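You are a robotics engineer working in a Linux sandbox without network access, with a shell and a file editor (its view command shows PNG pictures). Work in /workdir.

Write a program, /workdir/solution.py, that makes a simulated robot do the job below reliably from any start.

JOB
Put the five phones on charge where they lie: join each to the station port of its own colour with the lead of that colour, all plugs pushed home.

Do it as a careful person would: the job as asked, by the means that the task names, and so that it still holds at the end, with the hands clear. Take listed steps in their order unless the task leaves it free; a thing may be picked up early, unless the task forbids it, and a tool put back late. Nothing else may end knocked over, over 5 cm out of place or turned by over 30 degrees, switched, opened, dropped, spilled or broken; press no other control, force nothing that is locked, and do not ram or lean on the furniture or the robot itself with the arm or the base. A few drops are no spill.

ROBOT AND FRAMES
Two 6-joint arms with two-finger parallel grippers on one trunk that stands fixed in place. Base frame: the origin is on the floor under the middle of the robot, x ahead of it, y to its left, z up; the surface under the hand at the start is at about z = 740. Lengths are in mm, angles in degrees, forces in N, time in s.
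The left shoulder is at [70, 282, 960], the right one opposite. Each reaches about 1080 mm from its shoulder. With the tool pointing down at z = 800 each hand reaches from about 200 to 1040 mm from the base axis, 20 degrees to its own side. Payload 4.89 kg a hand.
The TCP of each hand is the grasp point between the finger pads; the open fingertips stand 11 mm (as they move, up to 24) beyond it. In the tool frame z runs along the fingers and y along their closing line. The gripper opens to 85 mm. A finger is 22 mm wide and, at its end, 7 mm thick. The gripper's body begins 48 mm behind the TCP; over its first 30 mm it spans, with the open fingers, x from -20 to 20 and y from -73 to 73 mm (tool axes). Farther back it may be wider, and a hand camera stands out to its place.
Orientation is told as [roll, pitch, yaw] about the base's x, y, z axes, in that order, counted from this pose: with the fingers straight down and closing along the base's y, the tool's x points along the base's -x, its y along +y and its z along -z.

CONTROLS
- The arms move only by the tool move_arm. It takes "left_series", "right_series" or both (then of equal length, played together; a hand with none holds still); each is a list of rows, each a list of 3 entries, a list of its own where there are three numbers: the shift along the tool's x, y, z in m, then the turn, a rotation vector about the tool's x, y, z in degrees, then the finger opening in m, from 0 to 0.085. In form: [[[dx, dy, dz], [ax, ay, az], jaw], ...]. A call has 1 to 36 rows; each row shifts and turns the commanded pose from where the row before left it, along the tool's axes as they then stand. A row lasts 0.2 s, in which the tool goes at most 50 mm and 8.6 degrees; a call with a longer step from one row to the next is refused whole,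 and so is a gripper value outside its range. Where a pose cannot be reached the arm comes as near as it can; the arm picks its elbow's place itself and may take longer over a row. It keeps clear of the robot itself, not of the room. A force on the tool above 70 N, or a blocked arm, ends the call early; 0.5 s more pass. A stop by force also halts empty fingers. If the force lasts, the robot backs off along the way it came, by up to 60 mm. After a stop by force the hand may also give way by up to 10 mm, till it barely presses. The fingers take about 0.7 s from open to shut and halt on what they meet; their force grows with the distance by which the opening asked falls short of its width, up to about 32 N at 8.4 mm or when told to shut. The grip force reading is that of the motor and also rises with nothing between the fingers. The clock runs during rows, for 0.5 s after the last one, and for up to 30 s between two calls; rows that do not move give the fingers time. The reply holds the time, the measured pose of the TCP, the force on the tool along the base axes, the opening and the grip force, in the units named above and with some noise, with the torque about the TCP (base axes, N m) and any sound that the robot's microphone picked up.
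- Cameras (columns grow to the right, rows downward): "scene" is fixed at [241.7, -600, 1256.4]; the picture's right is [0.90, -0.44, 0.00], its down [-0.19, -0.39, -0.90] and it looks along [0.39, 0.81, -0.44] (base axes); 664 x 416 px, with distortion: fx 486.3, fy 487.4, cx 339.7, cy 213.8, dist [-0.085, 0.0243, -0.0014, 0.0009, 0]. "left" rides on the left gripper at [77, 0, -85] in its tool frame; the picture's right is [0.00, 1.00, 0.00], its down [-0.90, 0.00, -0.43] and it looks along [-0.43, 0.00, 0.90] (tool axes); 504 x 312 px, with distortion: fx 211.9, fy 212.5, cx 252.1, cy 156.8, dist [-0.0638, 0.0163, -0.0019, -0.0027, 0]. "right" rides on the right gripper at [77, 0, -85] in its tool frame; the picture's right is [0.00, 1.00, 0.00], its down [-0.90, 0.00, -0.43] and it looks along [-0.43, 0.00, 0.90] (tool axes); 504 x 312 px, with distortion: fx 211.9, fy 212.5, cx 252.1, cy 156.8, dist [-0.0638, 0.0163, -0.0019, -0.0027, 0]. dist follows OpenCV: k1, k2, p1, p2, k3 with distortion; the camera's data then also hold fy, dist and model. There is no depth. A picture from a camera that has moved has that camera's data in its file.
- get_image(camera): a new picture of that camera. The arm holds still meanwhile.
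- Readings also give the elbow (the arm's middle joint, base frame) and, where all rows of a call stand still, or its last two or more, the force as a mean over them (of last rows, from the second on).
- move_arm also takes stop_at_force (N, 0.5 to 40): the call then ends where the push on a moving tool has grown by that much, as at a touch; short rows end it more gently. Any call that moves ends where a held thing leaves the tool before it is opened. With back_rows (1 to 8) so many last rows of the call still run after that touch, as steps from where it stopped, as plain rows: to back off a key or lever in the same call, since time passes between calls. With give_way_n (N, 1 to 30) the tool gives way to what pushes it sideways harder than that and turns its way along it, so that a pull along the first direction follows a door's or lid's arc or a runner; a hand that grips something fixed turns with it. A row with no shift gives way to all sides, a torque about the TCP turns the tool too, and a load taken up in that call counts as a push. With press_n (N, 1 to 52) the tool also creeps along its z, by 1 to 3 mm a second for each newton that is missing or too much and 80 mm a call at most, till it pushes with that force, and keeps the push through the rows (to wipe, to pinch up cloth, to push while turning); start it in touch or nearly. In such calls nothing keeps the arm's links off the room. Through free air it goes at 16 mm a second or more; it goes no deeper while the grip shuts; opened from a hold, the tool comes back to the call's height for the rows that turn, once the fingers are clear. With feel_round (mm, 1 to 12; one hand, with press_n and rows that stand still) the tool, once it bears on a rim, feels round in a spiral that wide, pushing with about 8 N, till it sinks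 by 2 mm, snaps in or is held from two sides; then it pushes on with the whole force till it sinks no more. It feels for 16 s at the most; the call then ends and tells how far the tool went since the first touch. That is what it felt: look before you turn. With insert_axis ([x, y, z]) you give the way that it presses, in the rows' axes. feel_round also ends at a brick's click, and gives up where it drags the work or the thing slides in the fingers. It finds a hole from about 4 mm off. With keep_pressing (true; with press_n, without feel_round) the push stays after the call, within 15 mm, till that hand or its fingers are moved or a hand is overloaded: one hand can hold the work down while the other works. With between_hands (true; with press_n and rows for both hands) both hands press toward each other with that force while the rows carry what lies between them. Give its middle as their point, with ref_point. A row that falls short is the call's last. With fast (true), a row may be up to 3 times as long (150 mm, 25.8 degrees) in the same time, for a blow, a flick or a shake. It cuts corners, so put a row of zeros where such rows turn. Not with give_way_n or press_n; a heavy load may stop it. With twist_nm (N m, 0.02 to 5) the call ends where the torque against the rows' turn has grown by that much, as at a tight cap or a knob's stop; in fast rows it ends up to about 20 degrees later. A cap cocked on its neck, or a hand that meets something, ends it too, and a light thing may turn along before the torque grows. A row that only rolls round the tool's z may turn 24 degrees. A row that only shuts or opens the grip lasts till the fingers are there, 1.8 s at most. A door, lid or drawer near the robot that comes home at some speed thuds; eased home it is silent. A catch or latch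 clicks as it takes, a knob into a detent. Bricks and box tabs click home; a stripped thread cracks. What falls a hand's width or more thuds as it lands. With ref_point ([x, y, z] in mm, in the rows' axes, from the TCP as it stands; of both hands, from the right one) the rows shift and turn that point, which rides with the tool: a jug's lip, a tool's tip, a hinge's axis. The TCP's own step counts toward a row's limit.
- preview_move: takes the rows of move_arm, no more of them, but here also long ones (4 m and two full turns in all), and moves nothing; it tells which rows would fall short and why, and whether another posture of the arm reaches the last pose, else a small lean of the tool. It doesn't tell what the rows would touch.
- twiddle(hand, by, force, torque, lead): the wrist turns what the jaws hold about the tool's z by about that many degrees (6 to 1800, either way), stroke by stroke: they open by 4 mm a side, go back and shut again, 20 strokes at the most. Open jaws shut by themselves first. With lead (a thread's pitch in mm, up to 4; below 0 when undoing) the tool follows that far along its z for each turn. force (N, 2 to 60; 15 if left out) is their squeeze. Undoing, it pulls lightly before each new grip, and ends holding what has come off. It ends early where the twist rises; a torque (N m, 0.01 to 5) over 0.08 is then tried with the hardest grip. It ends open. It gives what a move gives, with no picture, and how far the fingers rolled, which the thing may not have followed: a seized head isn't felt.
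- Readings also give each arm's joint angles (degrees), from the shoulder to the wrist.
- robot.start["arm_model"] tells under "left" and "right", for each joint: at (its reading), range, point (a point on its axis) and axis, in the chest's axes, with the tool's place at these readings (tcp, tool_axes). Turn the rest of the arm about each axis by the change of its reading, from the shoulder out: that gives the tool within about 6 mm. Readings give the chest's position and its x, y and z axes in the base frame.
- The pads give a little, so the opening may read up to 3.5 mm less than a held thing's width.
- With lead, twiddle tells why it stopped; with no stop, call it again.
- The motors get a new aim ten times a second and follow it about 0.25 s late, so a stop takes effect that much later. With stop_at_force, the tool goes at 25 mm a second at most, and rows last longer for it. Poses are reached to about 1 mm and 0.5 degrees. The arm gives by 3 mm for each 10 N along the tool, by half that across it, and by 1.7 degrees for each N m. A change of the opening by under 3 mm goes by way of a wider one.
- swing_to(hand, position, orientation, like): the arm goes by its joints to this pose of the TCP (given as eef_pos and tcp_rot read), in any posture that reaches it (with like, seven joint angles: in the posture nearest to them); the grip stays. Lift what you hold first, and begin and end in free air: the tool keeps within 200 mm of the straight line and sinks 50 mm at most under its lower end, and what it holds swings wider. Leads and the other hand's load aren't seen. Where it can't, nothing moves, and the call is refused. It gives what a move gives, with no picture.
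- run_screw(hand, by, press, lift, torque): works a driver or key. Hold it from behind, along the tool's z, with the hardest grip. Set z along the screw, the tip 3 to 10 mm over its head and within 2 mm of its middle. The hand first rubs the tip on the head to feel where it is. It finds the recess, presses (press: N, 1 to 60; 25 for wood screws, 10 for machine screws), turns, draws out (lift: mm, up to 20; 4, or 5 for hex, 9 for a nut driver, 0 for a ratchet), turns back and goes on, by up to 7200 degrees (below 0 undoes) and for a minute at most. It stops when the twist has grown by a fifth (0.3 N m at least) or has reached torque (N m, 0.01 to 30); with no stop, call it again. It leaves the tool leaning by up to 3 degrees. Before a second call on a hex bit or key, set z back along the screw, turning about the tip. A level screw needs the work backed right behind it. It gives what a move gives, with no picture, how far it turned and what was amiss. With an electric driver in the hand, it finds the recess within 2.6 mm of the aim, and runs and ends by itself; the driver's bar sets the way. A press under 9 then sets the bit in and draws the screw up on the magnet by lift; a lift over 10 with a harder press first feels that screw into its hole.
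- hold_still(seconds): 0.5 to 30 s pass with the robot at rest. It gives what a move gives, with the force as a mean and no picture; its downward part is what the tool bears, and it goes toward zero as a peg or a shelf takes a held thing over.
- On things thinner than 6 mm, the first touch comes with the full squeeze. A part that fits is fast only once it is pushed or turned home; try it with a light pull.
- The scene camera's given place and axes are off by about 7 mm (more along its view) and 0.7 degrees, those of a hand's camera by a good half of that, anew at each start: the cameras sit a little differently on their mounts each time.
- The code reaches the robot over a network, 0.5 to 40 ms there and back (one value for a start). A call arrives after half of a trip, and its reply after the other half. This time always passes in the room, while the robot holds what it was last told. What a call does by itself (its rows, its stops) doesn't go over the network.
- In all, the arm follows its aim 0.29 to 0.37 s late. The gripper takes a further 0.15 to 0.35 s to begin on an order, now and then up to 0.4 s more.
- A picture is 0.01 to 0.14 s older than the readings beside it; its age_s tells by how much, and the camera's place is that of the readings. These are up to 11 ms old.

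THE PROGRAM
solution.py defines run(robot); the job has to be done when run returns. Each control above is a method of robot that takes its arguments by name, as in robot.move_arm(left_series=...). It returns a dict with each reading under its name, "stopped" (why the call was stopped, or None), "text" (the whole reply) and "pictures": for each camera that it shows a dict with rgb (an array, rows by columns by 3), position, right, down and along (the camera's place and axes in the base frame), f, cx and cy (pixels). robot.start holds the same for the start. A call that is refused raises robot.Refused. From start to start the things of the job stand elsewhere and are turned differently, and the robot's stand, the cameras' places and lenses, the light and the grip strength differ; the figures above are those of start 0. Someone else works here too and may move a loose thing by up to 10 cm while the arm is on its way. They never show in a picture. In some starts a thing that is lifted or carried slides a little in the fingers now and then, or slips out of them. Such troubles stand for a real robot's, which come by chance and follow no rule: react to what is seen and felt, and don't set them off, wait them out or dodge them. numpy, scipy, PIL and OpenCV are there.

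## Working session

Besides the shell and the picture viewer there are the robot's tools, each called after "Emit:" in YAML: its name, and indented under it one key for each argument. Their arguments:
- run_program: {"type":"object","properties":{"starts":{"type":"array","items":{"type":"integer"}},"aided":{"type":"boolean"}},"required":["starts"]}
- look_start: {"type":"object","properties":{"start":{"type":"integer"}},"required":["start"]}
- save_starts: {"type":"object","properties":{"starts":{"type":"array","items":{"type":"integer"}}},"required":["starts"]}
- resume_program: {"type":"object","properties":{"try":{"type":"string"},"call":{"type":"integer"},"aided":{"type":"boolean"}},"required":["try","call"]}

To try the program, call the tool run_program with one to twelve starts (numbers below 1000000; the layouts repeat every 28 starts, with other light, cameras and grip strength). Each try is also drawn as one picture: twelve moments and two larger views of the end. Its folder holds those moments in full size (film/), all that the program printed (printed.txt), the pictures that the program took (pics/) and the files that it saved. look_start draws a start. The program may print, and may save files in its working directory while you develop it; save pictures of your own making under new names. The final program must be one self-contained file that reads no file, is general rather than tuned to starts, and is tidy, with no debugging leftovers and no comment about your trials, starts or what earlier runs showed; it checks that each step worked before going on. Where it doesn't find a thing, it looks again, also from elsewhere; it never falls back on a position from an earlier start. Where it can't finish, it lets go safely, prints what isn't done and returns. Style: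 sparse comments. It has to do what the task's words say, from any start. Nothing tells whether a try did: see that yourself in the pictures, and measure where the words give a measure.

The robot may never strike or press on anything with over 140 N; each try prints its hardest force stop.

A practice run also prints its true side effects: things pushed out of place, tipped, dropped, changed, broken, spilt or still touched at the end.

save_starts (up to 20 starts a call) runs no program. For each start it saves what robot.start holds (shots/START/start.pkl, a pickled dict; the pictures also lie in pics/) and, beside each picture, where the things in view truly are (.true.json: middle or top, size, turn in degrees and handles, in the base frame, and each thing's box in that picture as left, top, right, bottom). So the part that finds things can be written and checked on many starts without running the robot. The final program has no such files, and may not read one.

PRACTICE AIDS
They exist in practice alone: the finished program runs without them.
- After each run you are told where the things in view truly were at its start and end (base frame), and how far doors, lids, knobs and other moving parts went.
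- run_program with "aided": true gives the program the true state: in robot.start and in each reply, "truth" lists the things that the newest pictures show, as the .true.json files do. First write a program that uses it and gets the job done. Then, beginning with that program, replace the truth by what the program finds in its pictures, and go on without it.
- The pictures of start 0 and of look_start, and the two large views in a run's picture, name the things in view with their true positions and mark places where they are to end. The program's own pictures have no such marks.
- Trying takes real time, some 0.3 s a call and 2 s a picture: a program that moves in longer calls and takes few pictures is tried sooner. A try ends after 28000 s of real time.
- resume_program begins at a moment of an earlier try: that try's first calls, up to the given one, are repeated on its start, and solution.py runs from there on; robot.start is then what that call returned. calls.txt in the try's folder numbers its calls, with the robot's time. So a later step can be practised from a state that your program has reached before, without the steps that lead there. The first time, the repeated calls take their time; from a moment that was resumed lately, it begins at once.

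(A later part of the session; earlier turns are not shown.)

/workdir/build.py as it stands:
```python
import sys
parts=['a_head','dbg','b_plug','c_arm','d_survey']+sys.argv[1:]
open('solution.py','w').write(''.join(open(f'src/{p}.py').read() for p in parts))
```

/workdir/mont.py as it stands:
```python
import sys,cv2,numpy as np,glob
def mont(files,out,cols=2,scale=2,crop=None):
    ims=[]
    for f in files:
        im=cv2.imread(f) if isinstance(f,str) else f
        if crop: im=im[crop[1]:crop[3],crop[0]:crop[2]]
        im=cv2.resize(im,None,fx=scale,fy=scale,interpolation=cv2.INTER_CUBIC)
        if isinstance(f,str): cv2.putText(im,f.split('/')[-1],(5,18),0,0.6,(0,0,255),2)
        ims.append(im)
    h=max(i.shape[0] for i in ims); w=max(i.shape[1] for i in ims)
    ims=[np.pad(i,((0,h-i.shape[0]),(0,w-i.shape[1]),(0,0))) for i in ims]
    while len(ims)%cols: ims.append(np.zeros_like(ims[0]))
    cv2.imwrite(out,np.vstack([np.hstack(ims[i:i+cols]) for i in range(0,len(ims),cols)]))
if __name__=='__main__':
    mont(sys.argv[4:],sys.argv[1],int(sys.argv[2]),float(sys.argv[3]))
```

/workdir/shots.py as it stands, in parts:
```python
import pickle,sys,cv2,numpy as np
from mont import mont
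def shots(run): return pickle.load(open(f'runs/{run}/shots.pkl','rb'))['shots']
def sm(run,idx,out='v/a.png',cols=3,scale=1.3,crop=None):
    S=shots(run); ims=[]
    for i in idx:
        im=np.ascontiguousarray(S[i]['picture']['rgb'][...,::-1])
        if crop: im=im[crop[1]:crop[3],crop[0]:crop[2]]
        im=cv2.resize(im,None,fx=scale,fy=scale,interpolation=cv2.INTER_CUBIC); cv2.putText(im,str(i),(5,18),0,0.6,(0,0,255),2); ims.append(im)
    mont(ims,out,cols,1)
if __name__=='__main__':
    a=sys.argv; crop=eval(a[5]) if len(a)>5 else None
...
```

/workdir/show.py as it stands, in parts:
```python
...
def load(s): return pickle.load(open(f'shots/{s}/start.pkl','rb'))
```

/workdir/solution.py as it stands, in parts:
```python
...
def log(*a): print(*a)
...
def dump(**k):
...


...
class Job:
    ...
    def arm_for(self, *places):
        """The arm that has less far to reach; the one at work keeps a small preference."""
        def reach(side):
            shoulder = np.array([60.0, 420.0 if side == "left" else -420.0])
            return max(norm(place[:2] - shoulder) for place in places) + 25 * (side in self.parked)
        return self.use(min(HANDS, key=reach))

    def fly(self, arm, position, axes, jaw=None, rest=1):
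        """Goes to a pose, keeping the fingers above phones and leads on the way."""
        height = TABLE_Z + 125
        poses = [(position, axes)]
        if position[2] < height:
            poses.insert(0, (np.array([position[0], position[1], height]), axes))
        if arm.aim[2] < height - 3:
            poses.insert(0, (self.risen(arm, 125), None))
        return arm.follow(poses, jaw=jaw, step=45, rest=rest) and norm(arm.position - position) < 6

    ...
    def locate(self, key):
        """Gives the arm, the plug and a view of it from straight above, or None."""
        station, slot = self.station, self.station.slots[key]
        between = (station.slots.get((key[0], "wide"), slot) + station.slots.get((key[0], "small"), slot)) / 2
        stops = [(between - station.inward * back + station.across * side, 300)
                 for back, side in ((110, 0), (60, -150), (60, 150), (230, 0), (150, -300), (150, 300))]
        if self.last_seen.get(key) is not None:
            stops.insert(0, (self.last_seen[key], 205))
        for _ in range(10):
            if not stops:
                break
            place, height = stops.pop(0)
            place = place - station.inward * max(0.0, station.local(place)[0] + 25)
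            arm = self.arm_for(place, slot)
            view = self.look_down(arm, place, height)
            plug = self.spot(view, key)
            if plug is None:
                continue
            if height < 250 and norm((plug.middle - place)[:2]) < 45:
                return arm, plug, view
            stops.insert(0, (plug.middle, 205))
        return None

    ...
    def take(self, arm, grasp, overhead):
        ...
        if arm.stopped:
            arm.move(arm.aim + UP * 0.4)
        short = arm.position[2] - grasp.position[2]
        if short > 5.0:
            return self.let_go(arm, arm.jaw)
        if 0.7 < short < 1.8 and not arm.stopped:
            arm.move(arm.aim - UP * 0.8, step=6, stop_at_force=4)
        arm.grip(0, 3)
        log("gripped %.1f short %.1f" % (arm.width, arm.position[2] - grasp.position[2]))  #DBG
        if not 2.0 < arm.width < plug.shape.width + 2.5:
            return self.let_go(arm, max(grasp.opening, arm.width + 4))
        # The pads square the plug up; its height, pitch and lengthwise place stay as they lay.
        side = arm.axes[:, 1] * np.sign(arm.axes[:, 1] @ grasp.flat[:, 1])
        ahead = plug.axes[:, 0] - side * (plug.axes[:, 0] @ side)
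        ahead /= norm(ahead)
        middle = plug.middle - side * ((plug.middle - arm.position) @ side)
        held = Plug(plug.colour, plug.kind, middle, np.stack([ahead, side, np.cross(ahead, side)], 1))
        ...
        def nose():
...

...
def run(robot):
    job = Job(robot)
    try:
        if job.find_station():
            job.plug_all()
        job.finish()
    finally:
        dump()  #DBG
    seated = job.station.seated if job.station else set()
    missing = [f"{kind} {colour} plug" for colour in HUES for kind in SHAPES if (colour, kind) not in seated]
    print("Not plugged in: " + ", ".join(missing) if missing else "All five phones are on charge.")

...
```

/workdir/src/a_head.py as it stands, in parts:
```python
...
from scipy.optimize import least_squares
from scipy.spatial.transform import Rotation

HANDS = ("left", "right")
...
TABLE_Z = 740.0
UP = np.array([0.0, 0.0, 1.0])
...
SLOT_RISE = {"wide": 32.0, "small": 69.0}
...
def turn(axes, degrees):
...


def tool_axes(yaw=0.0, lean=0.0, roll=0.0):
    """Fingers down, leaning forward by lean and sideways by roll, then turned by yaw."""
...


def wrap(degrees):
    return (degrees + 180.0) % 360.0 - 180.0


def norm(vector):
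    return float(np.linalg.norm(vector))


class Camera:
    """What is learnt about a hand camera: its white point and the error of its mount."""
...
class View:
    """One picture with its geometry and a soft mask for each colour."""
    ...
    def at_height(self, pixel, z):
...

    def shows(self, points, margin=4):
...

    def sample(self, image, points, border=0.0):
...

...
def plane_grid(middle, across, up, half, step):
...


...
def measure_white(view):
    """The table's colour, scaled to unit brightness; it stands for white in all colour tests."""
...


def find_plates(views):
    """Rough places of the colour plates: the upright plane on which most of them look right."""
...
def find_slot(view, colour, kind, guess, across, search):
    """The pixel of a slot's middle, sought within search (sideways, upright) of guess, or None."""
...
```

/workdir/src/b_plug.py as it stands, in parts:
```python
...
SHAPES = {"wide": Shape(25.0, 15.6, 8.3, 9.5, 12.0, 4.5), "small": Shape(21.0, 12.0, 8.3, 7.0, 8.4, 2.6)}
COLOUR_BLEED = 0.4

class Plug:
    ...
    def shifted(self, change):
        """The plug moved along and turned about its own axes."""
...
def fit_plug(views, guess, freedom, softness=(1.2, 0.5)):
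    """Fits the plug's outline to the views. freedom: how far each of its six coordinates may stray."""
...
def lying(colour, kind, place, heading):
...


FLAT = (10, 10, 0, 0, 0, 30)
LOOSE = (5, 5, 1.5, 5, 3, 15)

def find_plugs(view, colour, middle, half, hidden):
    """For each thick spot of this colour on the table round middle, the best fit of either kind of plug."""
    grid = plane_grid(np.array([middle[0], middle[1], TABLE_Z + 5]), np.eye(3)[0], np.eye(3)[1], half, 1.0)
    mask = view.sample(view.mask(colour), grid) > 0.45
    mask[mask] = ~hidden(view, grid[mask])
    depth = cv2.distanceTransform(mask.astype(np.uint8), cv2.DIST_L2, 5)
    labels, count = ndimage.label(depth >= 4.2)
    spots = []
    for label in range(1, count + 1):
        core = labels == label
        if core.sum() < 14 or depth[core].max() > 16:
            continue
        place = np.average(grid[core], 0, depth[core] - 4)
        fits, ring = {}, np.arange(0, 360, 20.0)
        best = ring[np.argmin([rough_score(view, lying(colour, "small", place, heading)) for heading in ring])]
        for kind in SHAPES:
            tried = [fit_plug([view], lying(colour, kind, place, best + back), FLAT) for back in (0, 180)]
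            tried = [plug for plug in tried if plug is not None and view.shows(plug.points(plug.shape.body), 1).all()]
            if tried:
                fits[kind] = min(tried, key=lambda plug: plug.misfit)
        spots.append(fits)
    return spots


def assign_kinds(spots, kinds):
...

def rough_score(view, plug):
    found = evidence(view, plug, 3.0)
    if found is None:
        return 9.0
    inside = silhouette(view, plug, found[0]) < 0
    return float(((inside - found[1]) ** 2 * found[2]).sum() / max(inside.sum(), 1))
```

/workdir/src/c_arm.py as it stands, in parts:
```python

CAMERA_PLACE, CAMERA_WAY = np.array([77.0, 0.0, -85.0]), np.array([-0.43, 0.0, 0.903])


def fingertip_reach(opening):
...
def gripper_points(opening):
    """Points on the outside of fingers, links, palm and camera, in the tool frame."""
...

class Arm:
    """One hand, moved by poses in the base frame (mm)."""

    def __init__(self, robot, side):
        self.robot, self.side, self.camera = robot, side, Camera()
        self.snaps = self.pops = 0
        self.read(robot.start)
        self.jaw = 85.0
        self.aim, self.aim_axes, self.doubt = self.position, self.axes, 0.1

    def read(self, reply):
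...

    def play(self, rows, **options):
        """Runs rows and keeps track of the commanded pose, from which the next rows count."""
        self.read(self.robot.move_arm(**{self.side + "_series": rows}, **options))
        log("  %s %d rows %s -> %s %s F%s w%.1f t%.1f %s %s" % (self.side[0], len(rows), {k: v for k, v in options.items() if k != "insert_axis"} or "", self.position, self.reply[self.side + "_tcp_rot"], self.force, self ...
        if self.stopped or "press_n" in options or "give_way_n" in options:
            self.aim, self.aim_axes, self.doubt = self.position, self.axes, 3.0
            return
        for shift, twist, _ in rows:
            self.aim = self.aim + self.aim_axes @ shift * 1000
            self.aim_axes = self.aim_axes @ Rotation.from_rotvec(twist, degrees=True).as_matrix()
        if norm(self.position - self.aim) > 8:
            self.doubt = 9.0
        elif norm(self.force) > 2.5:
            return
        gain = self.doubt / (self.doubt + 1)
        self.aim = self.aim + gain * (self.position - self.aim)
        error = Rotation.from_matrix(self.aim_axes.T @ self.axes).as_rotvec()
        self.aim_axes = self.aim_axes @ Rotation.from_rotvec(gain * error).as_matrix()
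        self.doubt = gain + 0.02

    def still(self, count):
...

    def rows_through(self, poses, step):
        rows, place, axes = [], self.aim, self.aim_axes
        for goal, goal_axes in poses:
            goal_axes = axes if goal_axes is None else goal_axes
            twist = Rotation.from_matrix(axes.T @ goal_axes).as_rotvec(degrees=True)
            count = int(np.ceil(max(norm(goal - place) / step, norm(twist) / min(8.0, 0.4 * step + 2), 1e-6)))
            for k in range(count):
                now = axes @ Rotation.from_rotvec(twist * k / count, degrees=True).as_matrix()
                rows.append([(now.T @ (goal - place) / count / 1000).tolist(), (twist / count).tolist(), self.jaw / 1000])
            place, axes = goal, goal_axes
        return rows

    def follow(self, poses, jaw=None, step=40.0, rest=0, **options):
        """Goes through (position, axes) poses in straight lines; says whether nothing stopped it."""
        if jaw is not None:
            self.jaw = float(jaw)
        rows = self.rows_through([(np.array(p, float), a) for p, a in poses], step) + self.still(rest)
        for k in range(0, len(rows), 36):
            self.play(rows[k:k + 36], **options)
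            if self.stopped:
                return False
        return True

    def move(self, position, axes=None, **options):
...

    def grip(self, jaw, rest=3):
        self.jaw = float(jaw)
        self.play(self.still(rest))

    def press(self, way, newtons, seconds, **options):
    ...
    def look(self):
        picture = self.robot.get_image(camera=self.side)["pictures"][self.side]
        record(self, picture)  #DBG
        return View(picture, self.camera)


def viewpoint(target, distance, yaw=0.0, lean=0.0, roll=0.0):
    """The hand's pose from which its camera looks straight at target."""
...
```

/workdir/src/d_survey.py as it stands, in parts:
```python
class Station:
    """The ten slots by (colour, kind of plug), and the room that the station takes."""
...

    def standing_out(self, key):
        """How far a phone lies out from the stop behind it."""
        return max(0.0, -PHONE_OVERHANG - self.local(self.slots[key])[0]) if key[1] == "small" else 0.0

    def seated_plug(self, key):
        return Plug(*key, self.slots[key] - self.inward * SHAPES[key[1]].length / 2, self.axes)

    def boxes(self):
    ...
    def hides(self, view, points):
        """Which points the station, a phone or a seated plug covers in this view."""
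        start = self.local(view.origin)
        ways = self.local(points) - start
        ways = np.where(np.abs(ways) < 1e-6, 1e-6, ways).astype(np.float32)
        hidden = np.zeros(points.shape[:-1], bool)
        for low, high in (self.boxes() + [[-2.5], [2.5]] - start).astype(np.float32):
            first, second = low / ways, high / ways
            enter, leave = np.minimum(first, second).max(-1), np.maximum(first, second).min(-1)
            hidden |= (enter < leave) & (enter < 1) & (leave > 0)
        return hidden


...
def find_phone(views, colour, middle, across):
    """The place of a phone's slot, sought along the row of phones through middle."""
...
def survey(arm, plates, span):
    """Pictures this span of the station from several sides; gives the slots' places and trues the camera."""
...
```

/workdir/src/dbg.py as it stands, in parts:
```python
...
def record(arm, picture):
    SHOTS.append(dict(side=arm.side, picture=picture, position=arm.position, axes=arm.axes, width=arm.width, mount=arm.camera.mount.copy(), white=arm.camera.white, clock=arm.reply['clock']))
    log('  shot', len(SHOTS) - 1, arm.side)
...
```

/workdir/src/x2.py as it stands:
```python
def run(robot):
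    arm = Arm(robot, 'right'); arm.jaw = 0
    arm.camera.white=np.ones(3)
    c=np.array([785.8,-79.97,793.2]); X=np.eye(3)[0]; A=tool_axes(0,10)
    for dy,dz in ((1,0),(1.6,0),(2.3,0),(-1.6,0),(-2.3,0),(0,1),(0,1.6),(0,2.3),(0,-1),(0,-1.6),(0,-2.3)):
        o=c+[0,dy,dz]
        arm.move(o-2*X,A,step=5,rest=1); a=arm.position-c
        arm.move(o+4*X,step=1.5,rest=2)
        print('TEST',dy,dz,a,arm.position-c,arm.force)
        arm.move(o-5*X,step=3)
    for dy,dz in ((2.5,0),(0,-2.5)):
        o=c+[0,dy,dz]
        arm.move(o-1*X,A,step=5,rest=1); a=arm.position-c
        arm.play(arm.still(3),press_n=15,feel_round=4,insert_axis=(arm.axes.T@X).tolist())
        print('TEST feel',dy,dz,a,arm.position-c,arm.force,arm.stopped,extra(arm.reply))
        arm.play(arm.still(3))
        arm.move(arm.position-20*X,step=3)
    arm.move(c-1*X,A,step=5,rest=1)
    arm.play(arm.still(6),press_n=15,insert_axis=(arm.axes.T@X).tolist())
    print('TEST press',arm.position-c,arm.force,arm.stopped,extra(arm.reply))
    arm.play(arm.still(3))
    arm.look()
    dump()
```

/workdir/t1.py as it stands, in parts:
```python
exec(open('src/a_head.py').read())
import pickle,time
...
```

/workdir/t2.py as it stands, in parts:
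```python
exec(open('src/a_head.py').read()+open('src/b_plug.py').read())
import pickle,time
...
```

```bash
cd /workdir; python3 - <<'E'
import re
def sub(path, old, new):
    s=open(path).read(); assert s.count(old)==1,(path,old,s.count(old)); open(path,'w').write(s.replace(old,new))
sub('src/a_head.py','''def wrap(degrees):''','''def yaw_of(axes):
    return float(np.degrees(np.arctan2(-axes[0, 1], axes[1, 1])))


def wrap(degrees):''')
sub('src/c_arm.py','''        self.snaps = self.pops = 0
''','''        self.sign = 1 if side == "left" else -1
        self.shoulder = np.array(robot.start["arm_model"][side]["point"][0][:2], float)
        self.snaps = self.pops = 0
''')
sub('src/c_arm.py','''    def play(self, rows''','''    def can_turn(self, place, yaw):
        """Whether the wrist's last joint allows this yaw over this place."""
        x, y = place[:2] - self.shoulder
        bearing = np.degrees(np.arctan2(y, x) + self.sign * np.arcsin(min(1.0, WRIST_OFFSET / np.hypot(x, y))))
        return abs(yaw) < 176 and abs(yaw - bearing) < 166

    def play(self, rows''')
sub('src/c_arm.py','''np.array([-0.43, 0.0, 0.903])
''','''np.array([-0.43, 0.0, 0.903])
WRIST_OFFSET = 134.0
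''')
sub('src/c_arm.py','''class Arm:''','''def between(first, second, share):
    """A pose on the way from one to the other; the wrist turns through its middle, not through its end stop."""
    swivel = yaw_of(second[1]) - yaw_of(first[1])
    rest = Rotation.from_matrix((turn("z", swivel) @ first[1]).T @ second[1]).as_rotvec()
    axes = turn("z", share * swivel) @ first[1] @ Rotation.from_rotvec(share * rest).as_matrix()
    return first[0] + share * (second[0] - first[0]), axes


class Arm:''')
s=open('src/c_arm.py').read()
a=s.index('    def rows_through'); b=s.index('    def follow')
s=s[:a]+'''    def rows_through(self, poses, step):
        rows, now = [], (self.aim, self.aim_axes)
        for position, axes in poses:
            start, goal = now, (np.array(position, float), now[1] if axes is None else axes)
            angle = 4 * norm(Rotation.from_matrix(start[1].T @ between(start, goal, 0.25)[1]).as_rotvec(degrees=True))
            count = int(np.ceil(max(norm(goal[0] - start[0]) / step, angle / min(7.5, 0.4 * step + 2), 1e-6)))
            for k in range(count):
                then = between(start, goal, (k + 1) / count)
                twist = Rotation.from_matrix(now[1].T @ then[1]).as_rotvec(degrees=True)
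                rows.append([(now[1].T @ (then[0] - now[0]) / 1000).tolist(), twist.tolist(), self.jaw / 1000])
                now = then
        return rows

'''+s[b:]
s=s.replace("rows = self.rows_through([(np.array(p, float), a) for p, a in poses], step) + self.still(rest)","rows = self.rows_through(poses, step) + self.still(rest)")
s=s.replace('''    def grip(self''','''    def glide(self, position, axes):
        """Starts and ends softly, so that a hanging lead does not swing."""
        start = (self.aim, self.aim_axes)
        count = int(max(14, norm(position - self.aim) / 20, abs(yaw_of(axes) - yaw_of(self.aim_axes)) / 4.5))
        shares = 0.5 - 0.5 * np.cos(np.linspace(0, np.pi, count + 1)[1:])
        return self.follow([between(start, (position, axes), share) for share in shares])

    def grip(self''')
open('src/c_arm.py','w').write(s)
sub('src/d_survey.py','''    def standing_out(self''','''    def at(self, x, y, height=0.0):
        return self.middle + self.axes @ [x, y, TABLE_Z + height - self.middle[2]]

    def standing_out(self''')
s=open('src/b_plug.py').read()
a=s.index('def find_plugs'); b=s.index('def rough_score')
s=s[:a]+'''def find_plugs(view, colour, middle, half, hidden):
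    """The plugs of this colour that lie on the table round middle, by kind."""
    grid = plane_grid(np.array([middle[0], middle[1], TABLE_Z + 5]), np.eye(3)[0], np.eye(3)[1], half, 1.0)
    mask = view.sample(view.mask(colour), grid) > 0.45
    mask[mask] = ~hidden(view, grid[mask])
    depth = cv2.distanceTransform(mask.astype(np.uint8), cv2.DIST_L2, 5)
    labels, count = ndimage.label(depth >= 4.0)
    found, ring = {}, np.arange(0, 360, 20.0)
    for label in range(1, count + 1):
        core = labels == label
        if core.sum() < 12 or depth[core].max() > 16:
            continue
        place = np.average(grid[core], 0, depth[core] - 3.8)
        heading = ring[np.argmin([rough_score(view, lying(colour, "small", place, trial)) for trial in ring])]
        fits = [fit_plug([view], lying(colour, kind, place, heading + back), FLAT) for kind in SHAPES for back in (0, 180)]
        fits = [plug for plug in fits if plug is not None and view.shows(plug.points(plug.shape.body), 1).all()]
        best = min(fits, key=lambda plug: plug.misfit, default=None)
        log("    spot", best, [round(p.misfit, 3) for p in fits])  #DBG
        if best is not None and best.misfit < (found[best.kind].misfit if best.kind in found else 0.16):
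            found[best.kind] = best
    return found


'''+s[b:]
open('src/b_plug.py','w').write(s)
E
cat > src/e_grasp.py <<'E'


FINGER_HALF, FINGER_THICKNESS, FINGER_REACH = 11.0, 7.0, 24.0
GRIP_BEHIND = {"wide": 8.0, "small": 3.5}
GRIP_LEANS = {"wide": (10, 15), "small": (4, 10, 15)}


class Grasp:
    """A way to take a plug: lean of the tool, how far the fingers stay behind the body's front, room beside it."""

    def __init__(self, plug, lean, behind, room, reverse=False, fit_to_insert=False):
        self.plug, self.options = plug, (lean, behind, room, reverse, fit_to_insert)
        self.fit_to_insert = fit_to_insert
        roll = np.radians(plug.roll)
        self.span = plug.shape.width * abs(np.cos(roll)) + plug.shape.thickness * abs(np.sin(roll))
        self.opening = self.span + 2 * room
        self.axes = tool_axes(plug.heading + 180 * reverse, lean)
        self.flat = turn("z", plug.heading)
        corners = np.array([[x, 0, FINGER_REACH] for x in (-FINGER_HALF, FINGER_HALF)]) @ self.axes.T
        ahead = corners @ self.flat[:, 0]
        front = plug.shape.length / 2 * np.cos(np.radians(plug.pitch)) - behind
        self.stretch = (front - np.ptp(ahead), front)
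        self.position = plug.middle + self.flat[:, 0] * (front - ahead.max())
        self.position[2] = max(TABLE_Z + 0.8, plug.middle[2] - 5) - corners[:, 2].min()

    def renewed(self, plug):
        return Grasp(plug, *self.options)

    def above(self, distance):
        return self.position - self.axes[:, 2] * distance

    def clearance(self, station):
        points = gripper_points(self.opening) @ self.axes.T
        return min(station.clearance(self.above(distance) + points) for distance in (0, 12, 24, 36))

    def clutter(self, view, station):
        """Area (mm2) of lead that lies where the fingers go down and shut, in a view from straight above."""
        plug = self.plug
        along = np.arange(self.stretch[0] - 1.5, self.stretch[1] + 1.5, 0.5)
        side = np.arange(-self.opening / 2 - FINGER_THICKNESS - 0.5, self.opening / 2 + FINGER_THICKNESS + 0.6, 0.5)
        grid = plug.middle + along[:, None, None] * self.flat[:, 0] + side[None, :, None] * self.flat[:, 1]
        foreign = sum(view.sample(view.mask(colour), grid) for colour in HUES if colour != plug.colour)
        own = view.sample(view.mask(plug.colour), grid) * (np.abs(side) > self.span / 2 + 2.5)
        return float((((foreign + own) > 0.6) & ~station.hides(view, grid)).sum() * 0.25)


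def plan_grasp(arm, plug, view, station):
    """The best grasp and the clutter in its way. One that is not fit to insert only serves to lay the plug better."""
    choices = []
    for reverse in (False, True):
        if not arm.can_turn(plug.middle, wrap(plug.heading + 180 * reverse)):
            continue
        for room in (4.5, 2.5):
            for lean in () if reverse else GRIP_LEANS[plug.kind]:
                for more in (0, 3):
                    grasp = Grasp(plug, lean, GRIP_BEHIND[plug.kind] + more, room, fit_to_insert=True)
                    choices.append((0.1 * lean + 0.3 * more + (room < 4), grasp))
            for lean in (0, 15, 30, 42, -15):
                for behind in (2, -8, 10, 16, plug.shape.length + 1):
                    cost = 14 + 0.1 * abs(lean) + 0.35 * abs(behind - 2) + (room < 4) + 2 * reverse
                    choices.append((cost, Grasp(plug, lean, behind, room, reverse)))
    best = (np.inf, None, 0.0)
    for cost, grasp in sorted(choices, key=lambda choice: choice[0]):
        if cost >= best[0]:
            break
        clutter = grasp.clutter(view, station)
        if cost + 1.5 * clutter < best[0] and grasp.clearance(station) > 2.0:
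            best = (cost + 1.5 * clutter, grasp, clutter)
    return best[1:]


def lies_flat(plug):
    rise = plug.middle[2] - TABLE_Z - plug.shape.thickness / 2
    return abs(rise) < 1.5 and abs(plug.pitch) < 5.5 and abs(plug.roll) < 15


def seating_gap(view, home):
    """How far a plug stands out from its seated place, or None if it is not in its slot."""
    trials = [home.shifted([-gap, 0, 0, 0, 0, 0]) for gap in range(0, 42, 3)]
    plug = fit_plug([view], min(trials, key=lambda trial: rough_score(view, trial)), (5, 2, 0, 0, 0, 0))
    if plug is None:
        return None
    shape = plug.shape
    top = plane_grid(plug.points([0, 0, shape.thickness / 2]), plug.axes[:, 0], plug.axes[:, 1],
                     (shape.length / 2 - 2, shape.width / 2 - 1.5), 0.5)
    offset = (plug.middle - home.middle) @ home.axes
    log("    gap", home.colour, home.kind, offset, "%.2f" % view.sample(view.mask(plug.colour), top).mean(), "%.3f" % plug.misfit)  #DBG
    return -offset[0] if view.sample(view.mask(plug.colour), top).mean() > 0.75 and abs(offset[1]) < 3.5 else None


class Hold:
    """A plug's pose in the tool frame; it is sound if known well enough to find a slot."""

    def __init__(self, arm, plug, sound):
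        self.arm, self.key, self.shape, self.sound = arm, (plug.colour, plug.kind), plug.shape, sound
        self.middle, self.axes = arm.axes.T @ (plug.middle - arm.position), arm.axes.T @ plug.axes
        self.table_axes, self.table_heading, self.width = arm.axes, plug.heading, arm.width

    def plug(self):
        return Plug(*self.key, self.arm.position + self.arm.axes @ self.middle, self.arm.axes @ self.axes)

    def pose(self, middle, heading):
        """The hand's pose that brings the plug there, leaning as it did at the table."""
        axes = turn("z", heading - self.table_heading) @ self.table_axes
        return middle - axes @ self.middle, axes

    def lost(self):
        return self.arm.width < self.width - 2.5 or self.arm.width < 1.5
E
cat > src/f_job.py <<'E'


HANGING = 345.0
# A lead let down along this path (distance, height of the held plug) comes to lie stretched out.
LAYING = ((50, HANGING), (60, 290), (120, 230), (200, 140), (245, 75))
# In the station's frame, from a lead's port: where it touches down, the way it is laid, the line it lies along.
LANE_END, LANE_HEADING = (-300.0, 100.0), -20.0
LANE = np.array([[0, 0], [-140, -15], [-205, 20], [-270, 115]], float)
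SIDINGS = ((-385.0, -20.0), (-385.0, -370.0))


class Job:
    def __init__(self, robot):
        self.robot = robot
        self.arms = {side: Arm(robot, side) for side in HANDS}
        self.parked = set()
        self.station = None
        self.last_seen = {}
        self.aside = {}
        self.setbacks = dict.fromkeys(HUES, 0)

    # Moving about

    def park(self, arm):
        if arm.side not in self.parked:
            rest = [500, arm.sign * 400, TABLE_Z + 290]
            arm.follow([(self.risen(arm, 210), None), (rest, tool_axes())], jaw=85, step=48)
            self.parked.add(arm.side)

    def risen(self, arm, height):
        return arm.aim + UP * max(0.0, TABLE_Z + height - arm.aim[2])

    def use(self, side):
        for other in self.arms.values():
            if other.side != side:
                self.park(other)
        self.parked.discard(side)
        return self.arms[side]

    def arm_for(self, *places):
        """The arm that has less far to reach; the one at work keeps a small preference."""
        def reach(side):
            return max(norm(place[:2] - self.arms[side].shoulder) for place in places) + 40 * (side in self.parked)
        return self.use(min(HANDS, key=reach))

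    def fly(self, arm, position, axes, jaw=None):
        """Goes to a pose, keeping the fingers above phones and leads on the way."""
        height = TABLE_Z + 125
        poses = [(position, axes)]
        if position[2] < height:
            poses.insert(0, (np.array([position[0], position[1], height]), axes))
        if arm.aim[2] < height - 3:
            poses.insert(0, (self.risen(arm, 125), None))
        return arm.follow(poses, jaw=jaw, step=45, rest=1) and norm(arm.position - position) < 6

    def look_down(self, arm, place, height):
        axes = tool_axes(self.station.heading, -11)
        self.fly(arm, np.array([place[0], place[1], TABLE_Z + height]) - axes @ CAMERA_PLACE, axes, jaw=85)
        return arm.look()

    # Finding things

    def find_station(self):
        for arm in self.arms.values():
            arm.camera.white = measure_white(View(self.robot.start["pictures"][arm.side], arm.camera))
        plates, views = {}, []
        for x, y, z, lean in ((580, 220, 960, 32), (520, 320, 1000, 25), (640, 160, 930, 38)):
            for arm in self.arms.values():
                arm.move([x, 60 + arm.sign * y, z], tool_axes(0, lean), rest=1)
                views.append(arm.look())
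            plates = find_plates(views)
            if len(plates) == len(HUES):
                break
        log("plates", plates)  #DBG
        if not plates:
            return False
        low, high = (pick(place[1] for place in plates.values()) for pick in (min, max))
        divide = float(np.clip(30.0, low + 150, high - 150))
        found = {}
        for shift in (0, 35):
            for side, span in (("left", (divide, high + 30)), ("right", (low, divide))):
                for key, (place, count) in survey(self.use(side), plates, np.add(span, shift)).items():
                    found.setdefault(key, []).append((place, count ** 2))
            if len(found) == 2 * len(HUES):
                break
        slots = {key: np.average([p for p, _ in seen], 0, [w for _, w in seen]) for key, seen in found.items()}
        if sum(kind == "wide" for _, kind in slots) >= 2:
            self.station = Station(slots)
        return self.station is not None

    def refind_phone(self, key):
        station, slot = self.station, self.station.slots[key]
        arm = self.arm_for(slot)
        for yaw, lean in ((0, 32), (20, 24), (-20, 24)):
            self.fly(arm, *viewpoint(slot - UP * 12, 190, station.heading + yaw, lean), jaw=85)
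            view = arm.look()
            pixel = find_slot(view, *key, slot, station.across, (5, 5))
            place = view.at_height(pixel, slot[2]) if pixel is not None else find_phone([view], key[0], slot, station.across)
            log("phone", key, slot, place)  #DBG
            if place is not None:
                change = station.local(place) - station.local(slot)
                if abs(change[0]) > 1.2 or abs(change[1]) > 0.5:
                    station.slots[key] = place
                return

    def settle_phone(self, key):
        """Eases a phone that juts out of its cradle back against the stop."""
        station = self.station
        if station.standing_out(key) > 2.5:
            arm, home = self.arm_for(station.slots[key]), station.slots[key] + station.inward * station.standing_out(key)
            grip = UP * (FINGER_REACH - 5) - station.inward * FINGER_HALF
            start = station.slots[key] + grip - station.inward * 10
            if self.fly(arm, start, tool_axes(station.heading), jaw=0):
                arm.move(home + grip + station.inward, step=2.5, stop_at_force=6)
                arm.move(start, step=10)
                station.slots[key] = home
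            self.refind_phone(key)

    def map_leads(self, colours):
        """For each lead the points that it covers in front of the station, and whether another lies over it."""
        station = self.station
        middle = station.at(-150, 30, 3)
        view = self.look_down(self.arm_for(middle), middle, 350)
        grid = plane_grid(middle, station.inward, station.across, (147, 370), 1.5)
        free, points, covered = ~station.hides(view, grid), {}, {}
        for colour in colours:
            mask = view.sample(view.mask(colour), grid) * free
            labels, _ = ndimage.label(mask > 0.25, np.ones((3, 3)))
            pieces = np.flatnonzero(np.bincount(labels.ravel())[1:] > 20) + 1
            points[colour], covered[colour] = station.local(grid[np.isin(labels, pieces)])[:, :2], len(pieces) > 1
            blur = ndimage.gaussian_filter(mask, 4)
            if blur.max() > 0.45:
                self.last_seen[colour, "wide"] = grid[np.unravel_index(blur.argmax(), blur.shape)]
        return points, covered

    def locate(self, key, destination):
        """Gives the arm, the plug and a view of it from straight above, or None."""
        station, colour = self.station, key[0]
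        port = station.local(station.slots[colour, "wide"])[1]
        stops = [(station.at(-110, port + 40), 260), (station.at(-280, port + 40), 260)]
        stops += [(station.at(x, y), 280) for x in (-90, -320) for y in (-200, 20, 240)]
        if key in self.last_seen:
            stops.insert(0, (self.last_seen[key], 205))
        for _ in range(12):
            if not stops:
                break
            place, height = stops.pop(0)
            place = place - station.inward * max(0.0, station.local(place)[0] + 25)
            arm = self.arm_for(place, destination)
            view = self.look_down(arm, place, height)
            plugs = find_plugs(view, colour, place + station.inward * 0.1 * height, (0.6 * height, 1.1 * height), station.hides)
            self.last_seen.update({(colour, kind): plug.middle for kind, plug in plugs.items()})
            plug = plugs.get(key[1])
            if plug is not None:
                if height < 250 and norm((plug.middle - place)[:2]) < (25 if station.among_loops(place) else 50):
                    return arm, plug, view
                stops.insert(0, (plug.middle, 205))
        return None

    def gaps(self, keys):
        """Looks down on these slots, two at a time: how far each plug stands out, or None if it is not there."""
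        station, gaps = self.station, {}
        keys = sorted(keys, key=lambda key: station.arms_order(key))
        while keys:
            near = [key for key in keys if norm(station.slots[key] - station.slots[keys[0]]) < 90]
            place = station.at(-20, np.mean([station.local(station.slots[key])[1] for key in near]))
            view = self.look_down(self.arm_for(place), place, 230)
            gaps.update({key: seating_gap(view, station.seated_plug(key)) for key in near})
            keys = [key for key in keys if key not in near]
        return gaps

    # Handling plugs

    def take(self, arm, grasp, overhead):
        """Looks again from close by and takes the plug; gives the hold, or None."""
        station, plug = self.station, grasp.plug
        height = 85 if station.among_loops(plug.middle) else 38
        if not self.fly(arm, grasp.above(height), grasp.axes, jaw=60):
            return None
        view = arm.look()
        plug = fit_plug([overhead, view], plug, LOOSE)
        log("close", plug)  #DBG
        if plug is None or plug.misfit > 0.12:
            return None
        level = lies_flat(plug)
        if level:
            plug = fit_plug([overhead, view], lying(plug.colour, plug.kind, plug.middle, plug.heading), FLAT, (0.5,))
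        grasp = grasp.renewed(plug)
        if grasp.clearance(station) < 1.0 or not self.close_on(arm, grasp, height):
            return None
        # The pads square the plug up; its height, pitch and lengthwise place stay as they lay.
        side = arm.axes[:, 1] * np.sign(arm.axes[:, 1] @ grasp.flat[:, 1])
        ahead = plug.axes[:, 0] - side * (plug.axes[:, 0] @ side)
        ahead /= norm(ahead)
        middle = plug.middle - side * ((plug.middle - arm.position) @ side)
        held = Plug(plug.colour, plug.kind, middle, np.stack([ahead, side, np.cross(ahead, side)], 1))
        sound = grasp.fit_to_insert and level and abs(arm.width - plug.shape.width - 0.6) < 1.6
        sound = sound and arm.position[2] - grasp.position[2] < 2.2
        if sound:
            seen = fit_plug([arm.look()], held, (3, 1, 0, 0, 0, 0), (0.8, 0.5))
            offset = (seen.middle - held.middle) @ held.axes
            log("in hand", offset, seen.misfit)  #DBG
            sound = abs(offset[0]) < 3.0 and abs(offset[1]) < 2.0
            held = held.shifted([0, 0.6 * offset[1], 0, 0, 0, 0])
        return Hold(arm, held, sound)

    def close_on(self, arm, grasp, height):
        """Narrows the fingers at this height, comes down gently and grips; says whether they hold something."""
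        above = grasp.above(height)
        arm.follow([(above, grasp.axes)] * 3 + [(grasp.above(20), None)], jaw=grasp.opening, step=12, rest=2)
        arm.move(grasp.position, step=6, stop_at_force=4)
        if arm.stopped:
            arm.move(arm.aim + UP * 0.4)
        short = arm.position[2] - grasp.position[2]
        if 0.7 < short < 1.8 and not arm.stopped:
            arm.move(arm.aim - UP * 0.8, step=6, stop_at_force=4)
        if short < 4.0:
            arm.grip(0, 3)
            log("gripped %.1f short %.1f" % (arm.width, arm.position[2] - grasp.position[2]))  #DBG
            if 2.0 < arm.width < grasp.plug.shape.width + 2.5:
                return True
        self.let_go(arm, max(grasp.opening, arm.width + 4), height)
        return False

    def take_seated(self, key, gap):
        plug = self.station.seated_plug(key).shifted([-gap, 0, 0, 0, 0, 0])
        arm, grasp = self.arm_for(plug.middle), Grasp(plug, GRIP_LEANS[key[1]][0], GRIP_BEHIND[key[1]] + 2, 3.5)
        if self.fly(arm, grasp.above(60), grasp.axes, jaw=grasp.opening) and self.close_on(arm, grasp, 60):
            return Hold(arm, plug, False)
        return None

    def let_go(self, arm, opening, rise=45):
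        arm.grip(opening, 2)
        arm.move(arm.aim - arm.aim_axes[:, 2] * rise, step=15)

    def put_down(self, hold, place, heading):
        arm, rest = hold.arm, lying(*hold.key, place, heading).middle
        position, axes = hold.pose(rest, heading)
        position[2] = max(position[2], TABLE_Z + 0.8 - (gripper_points(arm.width) @ axes.T)[:, 2].min())
        arm.move(position + UP * 12, axes, step=20)
        arm.move(position, step=5, stop_at_force=3)
        self.let_go(arm, hold.shape.width + 10)
        self.last_seen[hold.key] = rest

    def hang_and_lay(self, hold, end, heading):
        """Lifts the whole lead clear and lets it down stretched out, its free plug first, at end."""
        arm, station = hold.arm, self.station
        other = (hold.key[0], OTHER_END[hold.key[1]])
        x, y, _ = station.local(self.last_seen.get(other, hold.plug().middle))
        top = station.at(np.clip(x, -360, -110), y, HANGING)
        arm.follow([(arm.aim - arm.aim_axes[:, 2] * 15, None), hold.pose(top, hold.plug().heading)], step=25)
        if hold.lost():
            return False
        path = [hold.pose(end + turn("z", heading) @ [along, 0, height], heading) for along, height in LAYING]
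        arm.glide(*path[0])
        self.last_seen[other] = end + station.inward * 30
        if not hold.lost():
            arm.follow(path[1:], step=22)
        return not hold.lost()

    def swing_round(self, hold, goal, heading):
        """Carries the second plug of a lead over whatever is plugged in already, turning it as it goes."""
        arm, station = hold.arm, self.station
        plug, height = hold.plug(), SLOT_RISE["small"] + 28
        x, y, _ = station.local(plug.middle)
        half_turned = heading + 0.6 * (wrap(plug.heading - station.heading) - wrap(heading - station.heading))
        poses = [(arm.aim - arm.aim_axes[:, 2] * 15, None),
                 hold.pose(station.at(min(x + 45, -95), y, height), half_turned),
                 hold.pose(station.at(min(goal[0], -95), goal[1], height), heading),
                 hold.pose(station.at(*goal, height), heading)]
        arm.follow(poses, step=20)
        return not hold.lost()

    def push(self, hold, newtons, seconds, far_enough, **options):
        """Pushes the plug toward its slot till the force is there; gives the depth of its nose."""
        arm, station = hold.arm, self.station

        def depth():
            return (hold.plug().points([hold.shape.tip, 0, 0]) - station.slots[hold.key]) @ station.inward

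        for _ in range(4):
            before = depth()
            arm.press(station.inward, newtons, seconds, **options)
            log("    nose", (hold.plug().points([hold.shape.tip, 0, 0]) - station.slots[hold.key]) @ station.axes)  #DBG
            if options or -arm.force @ station.inward > 0.75 * newtons or not before + 0.4 < depth() < far_enough:
                break
        return depth()

    def insert(self, hold):
        """Pushes the plug home. A light first push tells whether its nose has found the slot, a snap that it is in."""
        arm, station, shape = hold.arm, self.station, hold.shape
        position, axes = hold.pose(station.slots[hold.key] - station.inward * (shape.tip + 2), station.heading)
        arm.move(position - station.inward * 12, axes, step=15)
        for feel in ({}, {"feel_round": 4}):
            arm.move(position, axes, step=3, rest=2)
            for _ in range(2):
                miss = (arm.position - position) @ station.axes * [0, 1, 1]
                if norm(miss) < 0.6:
                    break
                arm.move(arm.aim - station.axes @ miss * 0.7, step=4, rest=1)
            snaps = arm.snaps
            depth = self.push(hold, 7, 1.4, 2.0) if not hold.lost() else 0.0
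            if feel and depth < 1.6 and not hold.lost():
                depth = self.push(hold, 12, 1.2, 2.0, **feel)
            if depth > 1.6:
                for newtons in (15, 19):
                    depth = self.push(hold, newtons, 1.6, shape.nose + 4)
                    if arm.snaps > snaps:
                        self.let_go(arm, shape.width + 8)
                        station.seated.add(hold.key)
                        return True
            arm.move(arm.aim - station.inward * (max(depth, 0) + 8), step=3, rest=1)
            if hold.lost():
                break
        arm.move(arm.aim - station.inward * 15, step=8)
        return False

    # The job

    def pick(self, key, destination, most_clutter):
        found = self.locate(key, destination)
        if found is None:
            return None
        arm, plug, view = found
        grasp, clutter = plan_grasp(arm, plug, view, self.station)
        log("grasp", plug, grasp and grasp.options, clutter)  #DBG
        return self.take(arm, grasp, view) if grasp is not None and clutter <= most_clutter else None

    def choose_lead(self, loose):
        """The loose lead to handle next, and whether its lane is free."""
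        station = self.station
        points, covered = self.map_leads(loose)
        line = np.vstack([np.linspace(a, b, 20) for a, b in zip(LANE, LANE[1:])])
        blockers = {}
        for colour in loose:
            lane = cKDTree(line + station.local(station.slots[colour, "wide"])[:2])
            blockers[colour] = {c for c in loose if c != colour and (lane.query(points[c])[0] < 32).sum() > 8}

        def freed(gone):
            more = {colour for colour in loose if blockers[colour] <= gone} - gone
            return freed(gone | more) if more else len(gone)

        def cost(colour):
            blocked = bool(blockers[colour])
            return (100 * (blocked and colour in self.aside) + 12 * covered[colour] + 10 * blocked
                    + 7 * self.setbacks[colour] - freed({colour}) - 0.1 * sum(colour in b for b in blockers.values()))

        colour = min(loose, key=cost)
        log("blockers", blockers, "covered", [c for c in loose if covered[c]], "->", colour)  #DBG
        return colour, not blockers[colour]

    def lay_in_lane(self, hold):
        """Lays a lead out from its port and plugs it in there, or else leaves the plug ready for a better grip."""
        station = self.station
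        port = station.local(station.slots[hold.key])[1]
        if self.hang_and_lay(hold, station.at(LANE_END[0], port + LANE_END[1]), station.heading + LANE_HEADING):
            if not (hold.sound and self.insert(hold)) and not hold.lost():
                self.put_down(hold, station.at(-75, port), station.heading)

    def lay_aside(self, hold, siding):
        station = self.station
        end, heading = station.at(*siding), station.heading + 90
        if self.hang_and_lay(hold, end, heading):
            self.put_down(hold, end + station.across * 300, heading)
            self.aside[hold.key[0]] = siding

    def start_lead(self, loose):
        """Plugs one more lead into the station, or clears the way for that."""
        station = self.station
        colour, lane_free = self.choose_lead(loose)
        port, setbacks = station.slots[colour, "wide"], self.setbacks[colour]
        log("=== start", colour, lane_free, setbacks, "t %.0f" % max(a.reply["clock"] for a in self.arms.values()))  #DBG
        self.aside.pop(colour, None)
        sidings = [siding for siding in SIDINGS if siding not in self.aside.values()]
        siding = min(sidings or SIDINGS, key=lambda siding: norm(station.at(siding[0], siding[1] + 150) - port))
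        key = (colour, "small" if setbacks % 3 == 2 else "wide")
        hold = self.pick(key, port, 6 + 25 * setbacks)
        if hold is None:
            self.setbacks[colour] += 1
        elif key[1] == "wide" and hold.forward and (lane_free or not sidings):
            self.lay_in_lane(hold)
            self.setbacks[colour] += 3 * (key not in station.seated) * 0
        else:
            self.lay_aside(hold, siding)
        return colour, hold

    def finish_lead(self, key):
        """Plugs in the free end of a lead whose other end is seated."""
        station, colour = self.station, key[0]
        log("=== finish", key, self.setbacks[colour], "t %.0f" % max(a.reply["clock"] for a in self.arms.values()))  #DBG
        if key[1] == "small":
            self.refind_phone(key)
            self.settle_phone(key)
        slot = station.local(station.slots[key])
        hold = self.pick(key, station.slots[key], 4 + 10 * self.setbacks[colour])
        if hold is None:
            self.setbacks[colour] += 1
            if key[1] == "small" and self.setbacks[colour] % 2 == 0:
                return colour, self.start_over(colour)
            return colour, None
        if hold.sound and self.swing_round(hold, (slot[0] - hold.shape.tip - 24, slot[1]), station.heading):
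            if self.insert(hold):
                return colour, hold
        if not hold.lost():
            side = 1 if key[1] == "small" else -1
            anchor = station.local(station.slots[colour, OTHER_END[key[1]]])[1]
            place, heading = (-215, anchor + 85 * side), station.heading + 90 * side
            if self.swing_round(hold, place, heading):
                self.put_down(hold, station.at(*place), heading)
        return colour, hold

    def start_over(self, colour):
        """Unplugs a lead from the station and lays it out anew."""
        key = (colour, "wide")
        hold = self.take_seated(key, 0.0)
        if hold is not None:
            self.station.seated.discard(key)
            hold.arm.move(hold.arm.aim - self.station.inward * 35, step=3)
            self.last_seen.pop((colour, "small"), None)
            self.lay_in_lane(hold)
        return hold

    def inspect(self, keys):
        """Checks these slots, pushes home what stands out; says whether all was well."""
        station, well = self.station, True
        for key, gap in self.gaps(keys).items():
            if gap is None:
                well = well and key not in station.seated
                station.seated.discard(key)
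                continue
            station.seated.add(key)
            if gap > 1.5:
                well = False
                hold = self.take_seated(key, gap)
                if hold is not None:
                    self.push(hold, 15, 2.0, hold.shape.nose + 4)
                    self.let_go(hold.arm, hold.shape.width + 8)
        return well

    def order(self):
        """From left to right, but a lead that spans another's slots waits for it and comes to lie over it."""
        slots = self.station.slots
        spans = {colour: sorted(self.station.local(slots[colour, kind])[1] for kind in SHAPES)
                 for colour in HUES if all((colour, kind) in slots for kind in SHAPES)}
        return sorted(spans, key=lambda colour: -spans[colour][0])

    def plug_all(self):
        station, order = self.station, self.order()
        for colour in order:
            self.settle_phone((colour, "small"))
        pops, rounds = 0, dict.fromkeys(order, 0)
        for _ in range(60):
            colours = [colour for colour in order if rounds[colour] < 12]
            missing = [(colour, kind) for colour in colours for kind in SHAPES if (colour, kind) not in station.seated]
            loose = [colour for colour in colours if all((colour, kind) in missing for kind in SHAPES)]
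            if not missing:
                if self.inspect(station.seated):
                    return
                continue
            colour, hold = self.start_lead(loose) if loose else self.finish_lead(missing[0])
            rounds[colour] += 1
            if hold is not None and hold.key not in station.seated and hold.arm.jaw == 0:
                log("LOST", hold.key)  #DBG
                self.last_seen[hold.key] = hold.plug().middle
                self.let_go(hold.arm, 30, 30)
                self.inspect([hold.key])
            if sum(arm.pops for arm in self.arms.values()) > pops:
                pops = sum(arm.pops for arm in self.arms.values())
                self.inspect(station.seated)

    def finish(self):
        for arm in self.arms.values():
            self.park(arm)


def run(robot):
    job = Job(robot)
    try:
        if job.find_station():
            job.plug_all()
        job.finish()
    finally:
        dump()  #DBG
    seated = job.station.seated if job.station else set()
    missing = [f"{kind} {colour} plug" for colour in HUES for kind in SHAPES if (colour, kind) not in seated]
    print("Not plugged in: " + ", ".join(missing) if missing else "All five phones are on charge.")
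E
python3 - <<'E'
def sub(path, old, new):
    s=open(path).read(); assert s.count(old)==1,(path,old,s.count(old)); open(path,'w').write(s.replace(old,new))
sub('src/a_head.py','from scipy.spatial.transform','from scipy.spatial import cKDTree\nfrom scipy.spatial.transform')
sub('src/b_plug.py','COLOUR_BLEED = 0.4','OTHER_END = {"wide": "small", "small": "wide"}\nCOLOUR_BLEED = 0.4')
sub('src/f_job.py','keys = sorted(keys, key=lambda key: station.arms_order(key))','keys = sorted(keys, key=lambda key: station.slots[key][1])')
sub('src/f_job.py','''            self.setbacks[colour] += 3 * (key not in station.seated) * 0
''','')
sub('src/e_grasp.py','''arm.axes, plug.heading, arm.width
''','''arm.axes, plug.heading, arm.width
        self.forward = abs(wrap(yaw_of(arm.axes) - plug.heading)) < 90
''')
sub('src/d_survey.py','''    def seated_plug(self''','''    def among_loops(self, place):
        """Whether cables that arch down from the phones may pass over this place."""
        return self.local(place)[0] > -185 and any(
            kind == "small" and abs((place - self.slots[colour, kind]) @ self.across) < 220 for colour, kind in self.seated)

    def seated_plug(self''')
sub('src/d_survey.py','''        """Which points the station, a phone or a seated plug covers in this view."""
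        start = self.local(view.origin)
        ways = self.local(points) - start
''','''        """Which points the station, a phone or a seated plug covers in this view, or lie among the things beside it."""
        start, local = self.local(view.origin), self.local(points)
        ways = local - start
''')
sub('src/d_survey.py','''        hidden = np.zeros(points.shape[:-1], bool)
''','''        hidden = (local[..., 0] > -190) & (local[..., 1] < self.boxes()[0, 0, 1] - 85)
''')
E
python3 build.py e_grasp f_job; cat > /tmp/t3.py <<'E'
import sys; sys.path.insert(0,'/workdir')
from solution import *
from shots import shots
S=shots('009_start3')
P={'blue':(-204,-18),'orange':(-80,-142),'green':(44,106),'red':(168,354),'yellow':(292,230)}
slots={}
for c,(a,b) in P.items(): slots[c,'wide']=np.array([819.5,a,772]); slots[c,'small']=np.array([809.5,b,809])
st=Station(slots)
for i in (31,38,42,52,54,69,80,83,88,93):
    s=S[i]; cam=Camera(); cam.white=s['white']; cam.mount=s['mount']; v=View(s['picture'],cam)
    print(i,v.origin)
    for k in slots:
        if abs(slots[k][1]-v.origin[1])<90: print('   ',k,seating_gap(v,st.seated_plug(k)))
E
python3 /tmp/t3.py
```

```text
Traceback (most recent call last):
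  File "/tmp/t3.py", line 4, in <module>
    S=shots('009_start3')
  File "/workdir/shots.py", line 3, in shots
    def shots(run): return pickle.load(open(f'runs/{run}/shots.pkl','rb'))['shots']
                                       ~~~~^^^^^^^^^^^^^^^^^^^^^^^^^^^^^^
FileNotFoundError: [Errno 2] No such file or directory: 'runs/009_start3/shots.pkl'
```

```bash
cd /workdir; ls -la runs/009_start3 runs/010_start3/shots.pkl; du -sh .; ls shots | head -40
```

```text
-rw-r--r-- 1 agent agent 13230071 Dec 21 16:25 runs/010_start3/shots.pkl

runs/009_start3:
total 1472
drwxr-xr-x  2 agent agent    4096 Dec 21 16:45 .
drwxr-xr-x 10 agent agent    4096 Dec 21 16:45 ..
-rw-r--r--  1 agent agent    8669 Jan  1  1970 calls.txt
-rw-r--r--  1 agent agent 1372584 Jan  1  1970 film.png
-rw-r--r--  1 agent agent   49551 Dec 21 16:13 printed.txt
-rw-r--r--  1 agent agent   53592 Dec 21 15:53 solution.py
133M	.
0
1
10
11
12
13
14
15
16
17
18
19
2
20
21
22
23
24
25
26
27
3
4
5
6
7
8
9
```

```bash
cd /workdir; python3 - <<'E'
s=open('src/dbg.py').read()
s=s.replace("picture=picture,","picture=dict(picture, rgb=cv2.imencode('.png', np.asarray(picture['rgb']))[1]),")
open('src/dbg.py','w').write(s)
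s=open('shots.py').read()
s=s.replace("def shots(run): return pickle.load(open(f'runs/{run}/shots.pkl','rb'))['shots']","""import glob
def shots(run):
    S=pickle.load(open(glob.glob(f'runs/{run}*/shots.pkl')[0],'rb'))['shots']
    for s in S:
        if s['picture']['rgb'].ndim<3: s['picture']['rgb']=cv2.imdecode(s['picture']['rgb'],1)
    return S""")
open('shots.py','w').write(s)
E
cat > brief.sh <<'E'
#!/bin/bash
grep -E "===|heard|grasp|gripped|in hand|close|stopped|Not|All five|LOST|blockers|gap|phone|Error|Trace|File" runs/$1*/printed.txt | cut -c1-${2:-170}
E
chmod +x brief.sh; python3 build.py e_grasp f_job; python3 -m pyflakes solution.py 2>/dev/null | head
```

```text
(no output)
```

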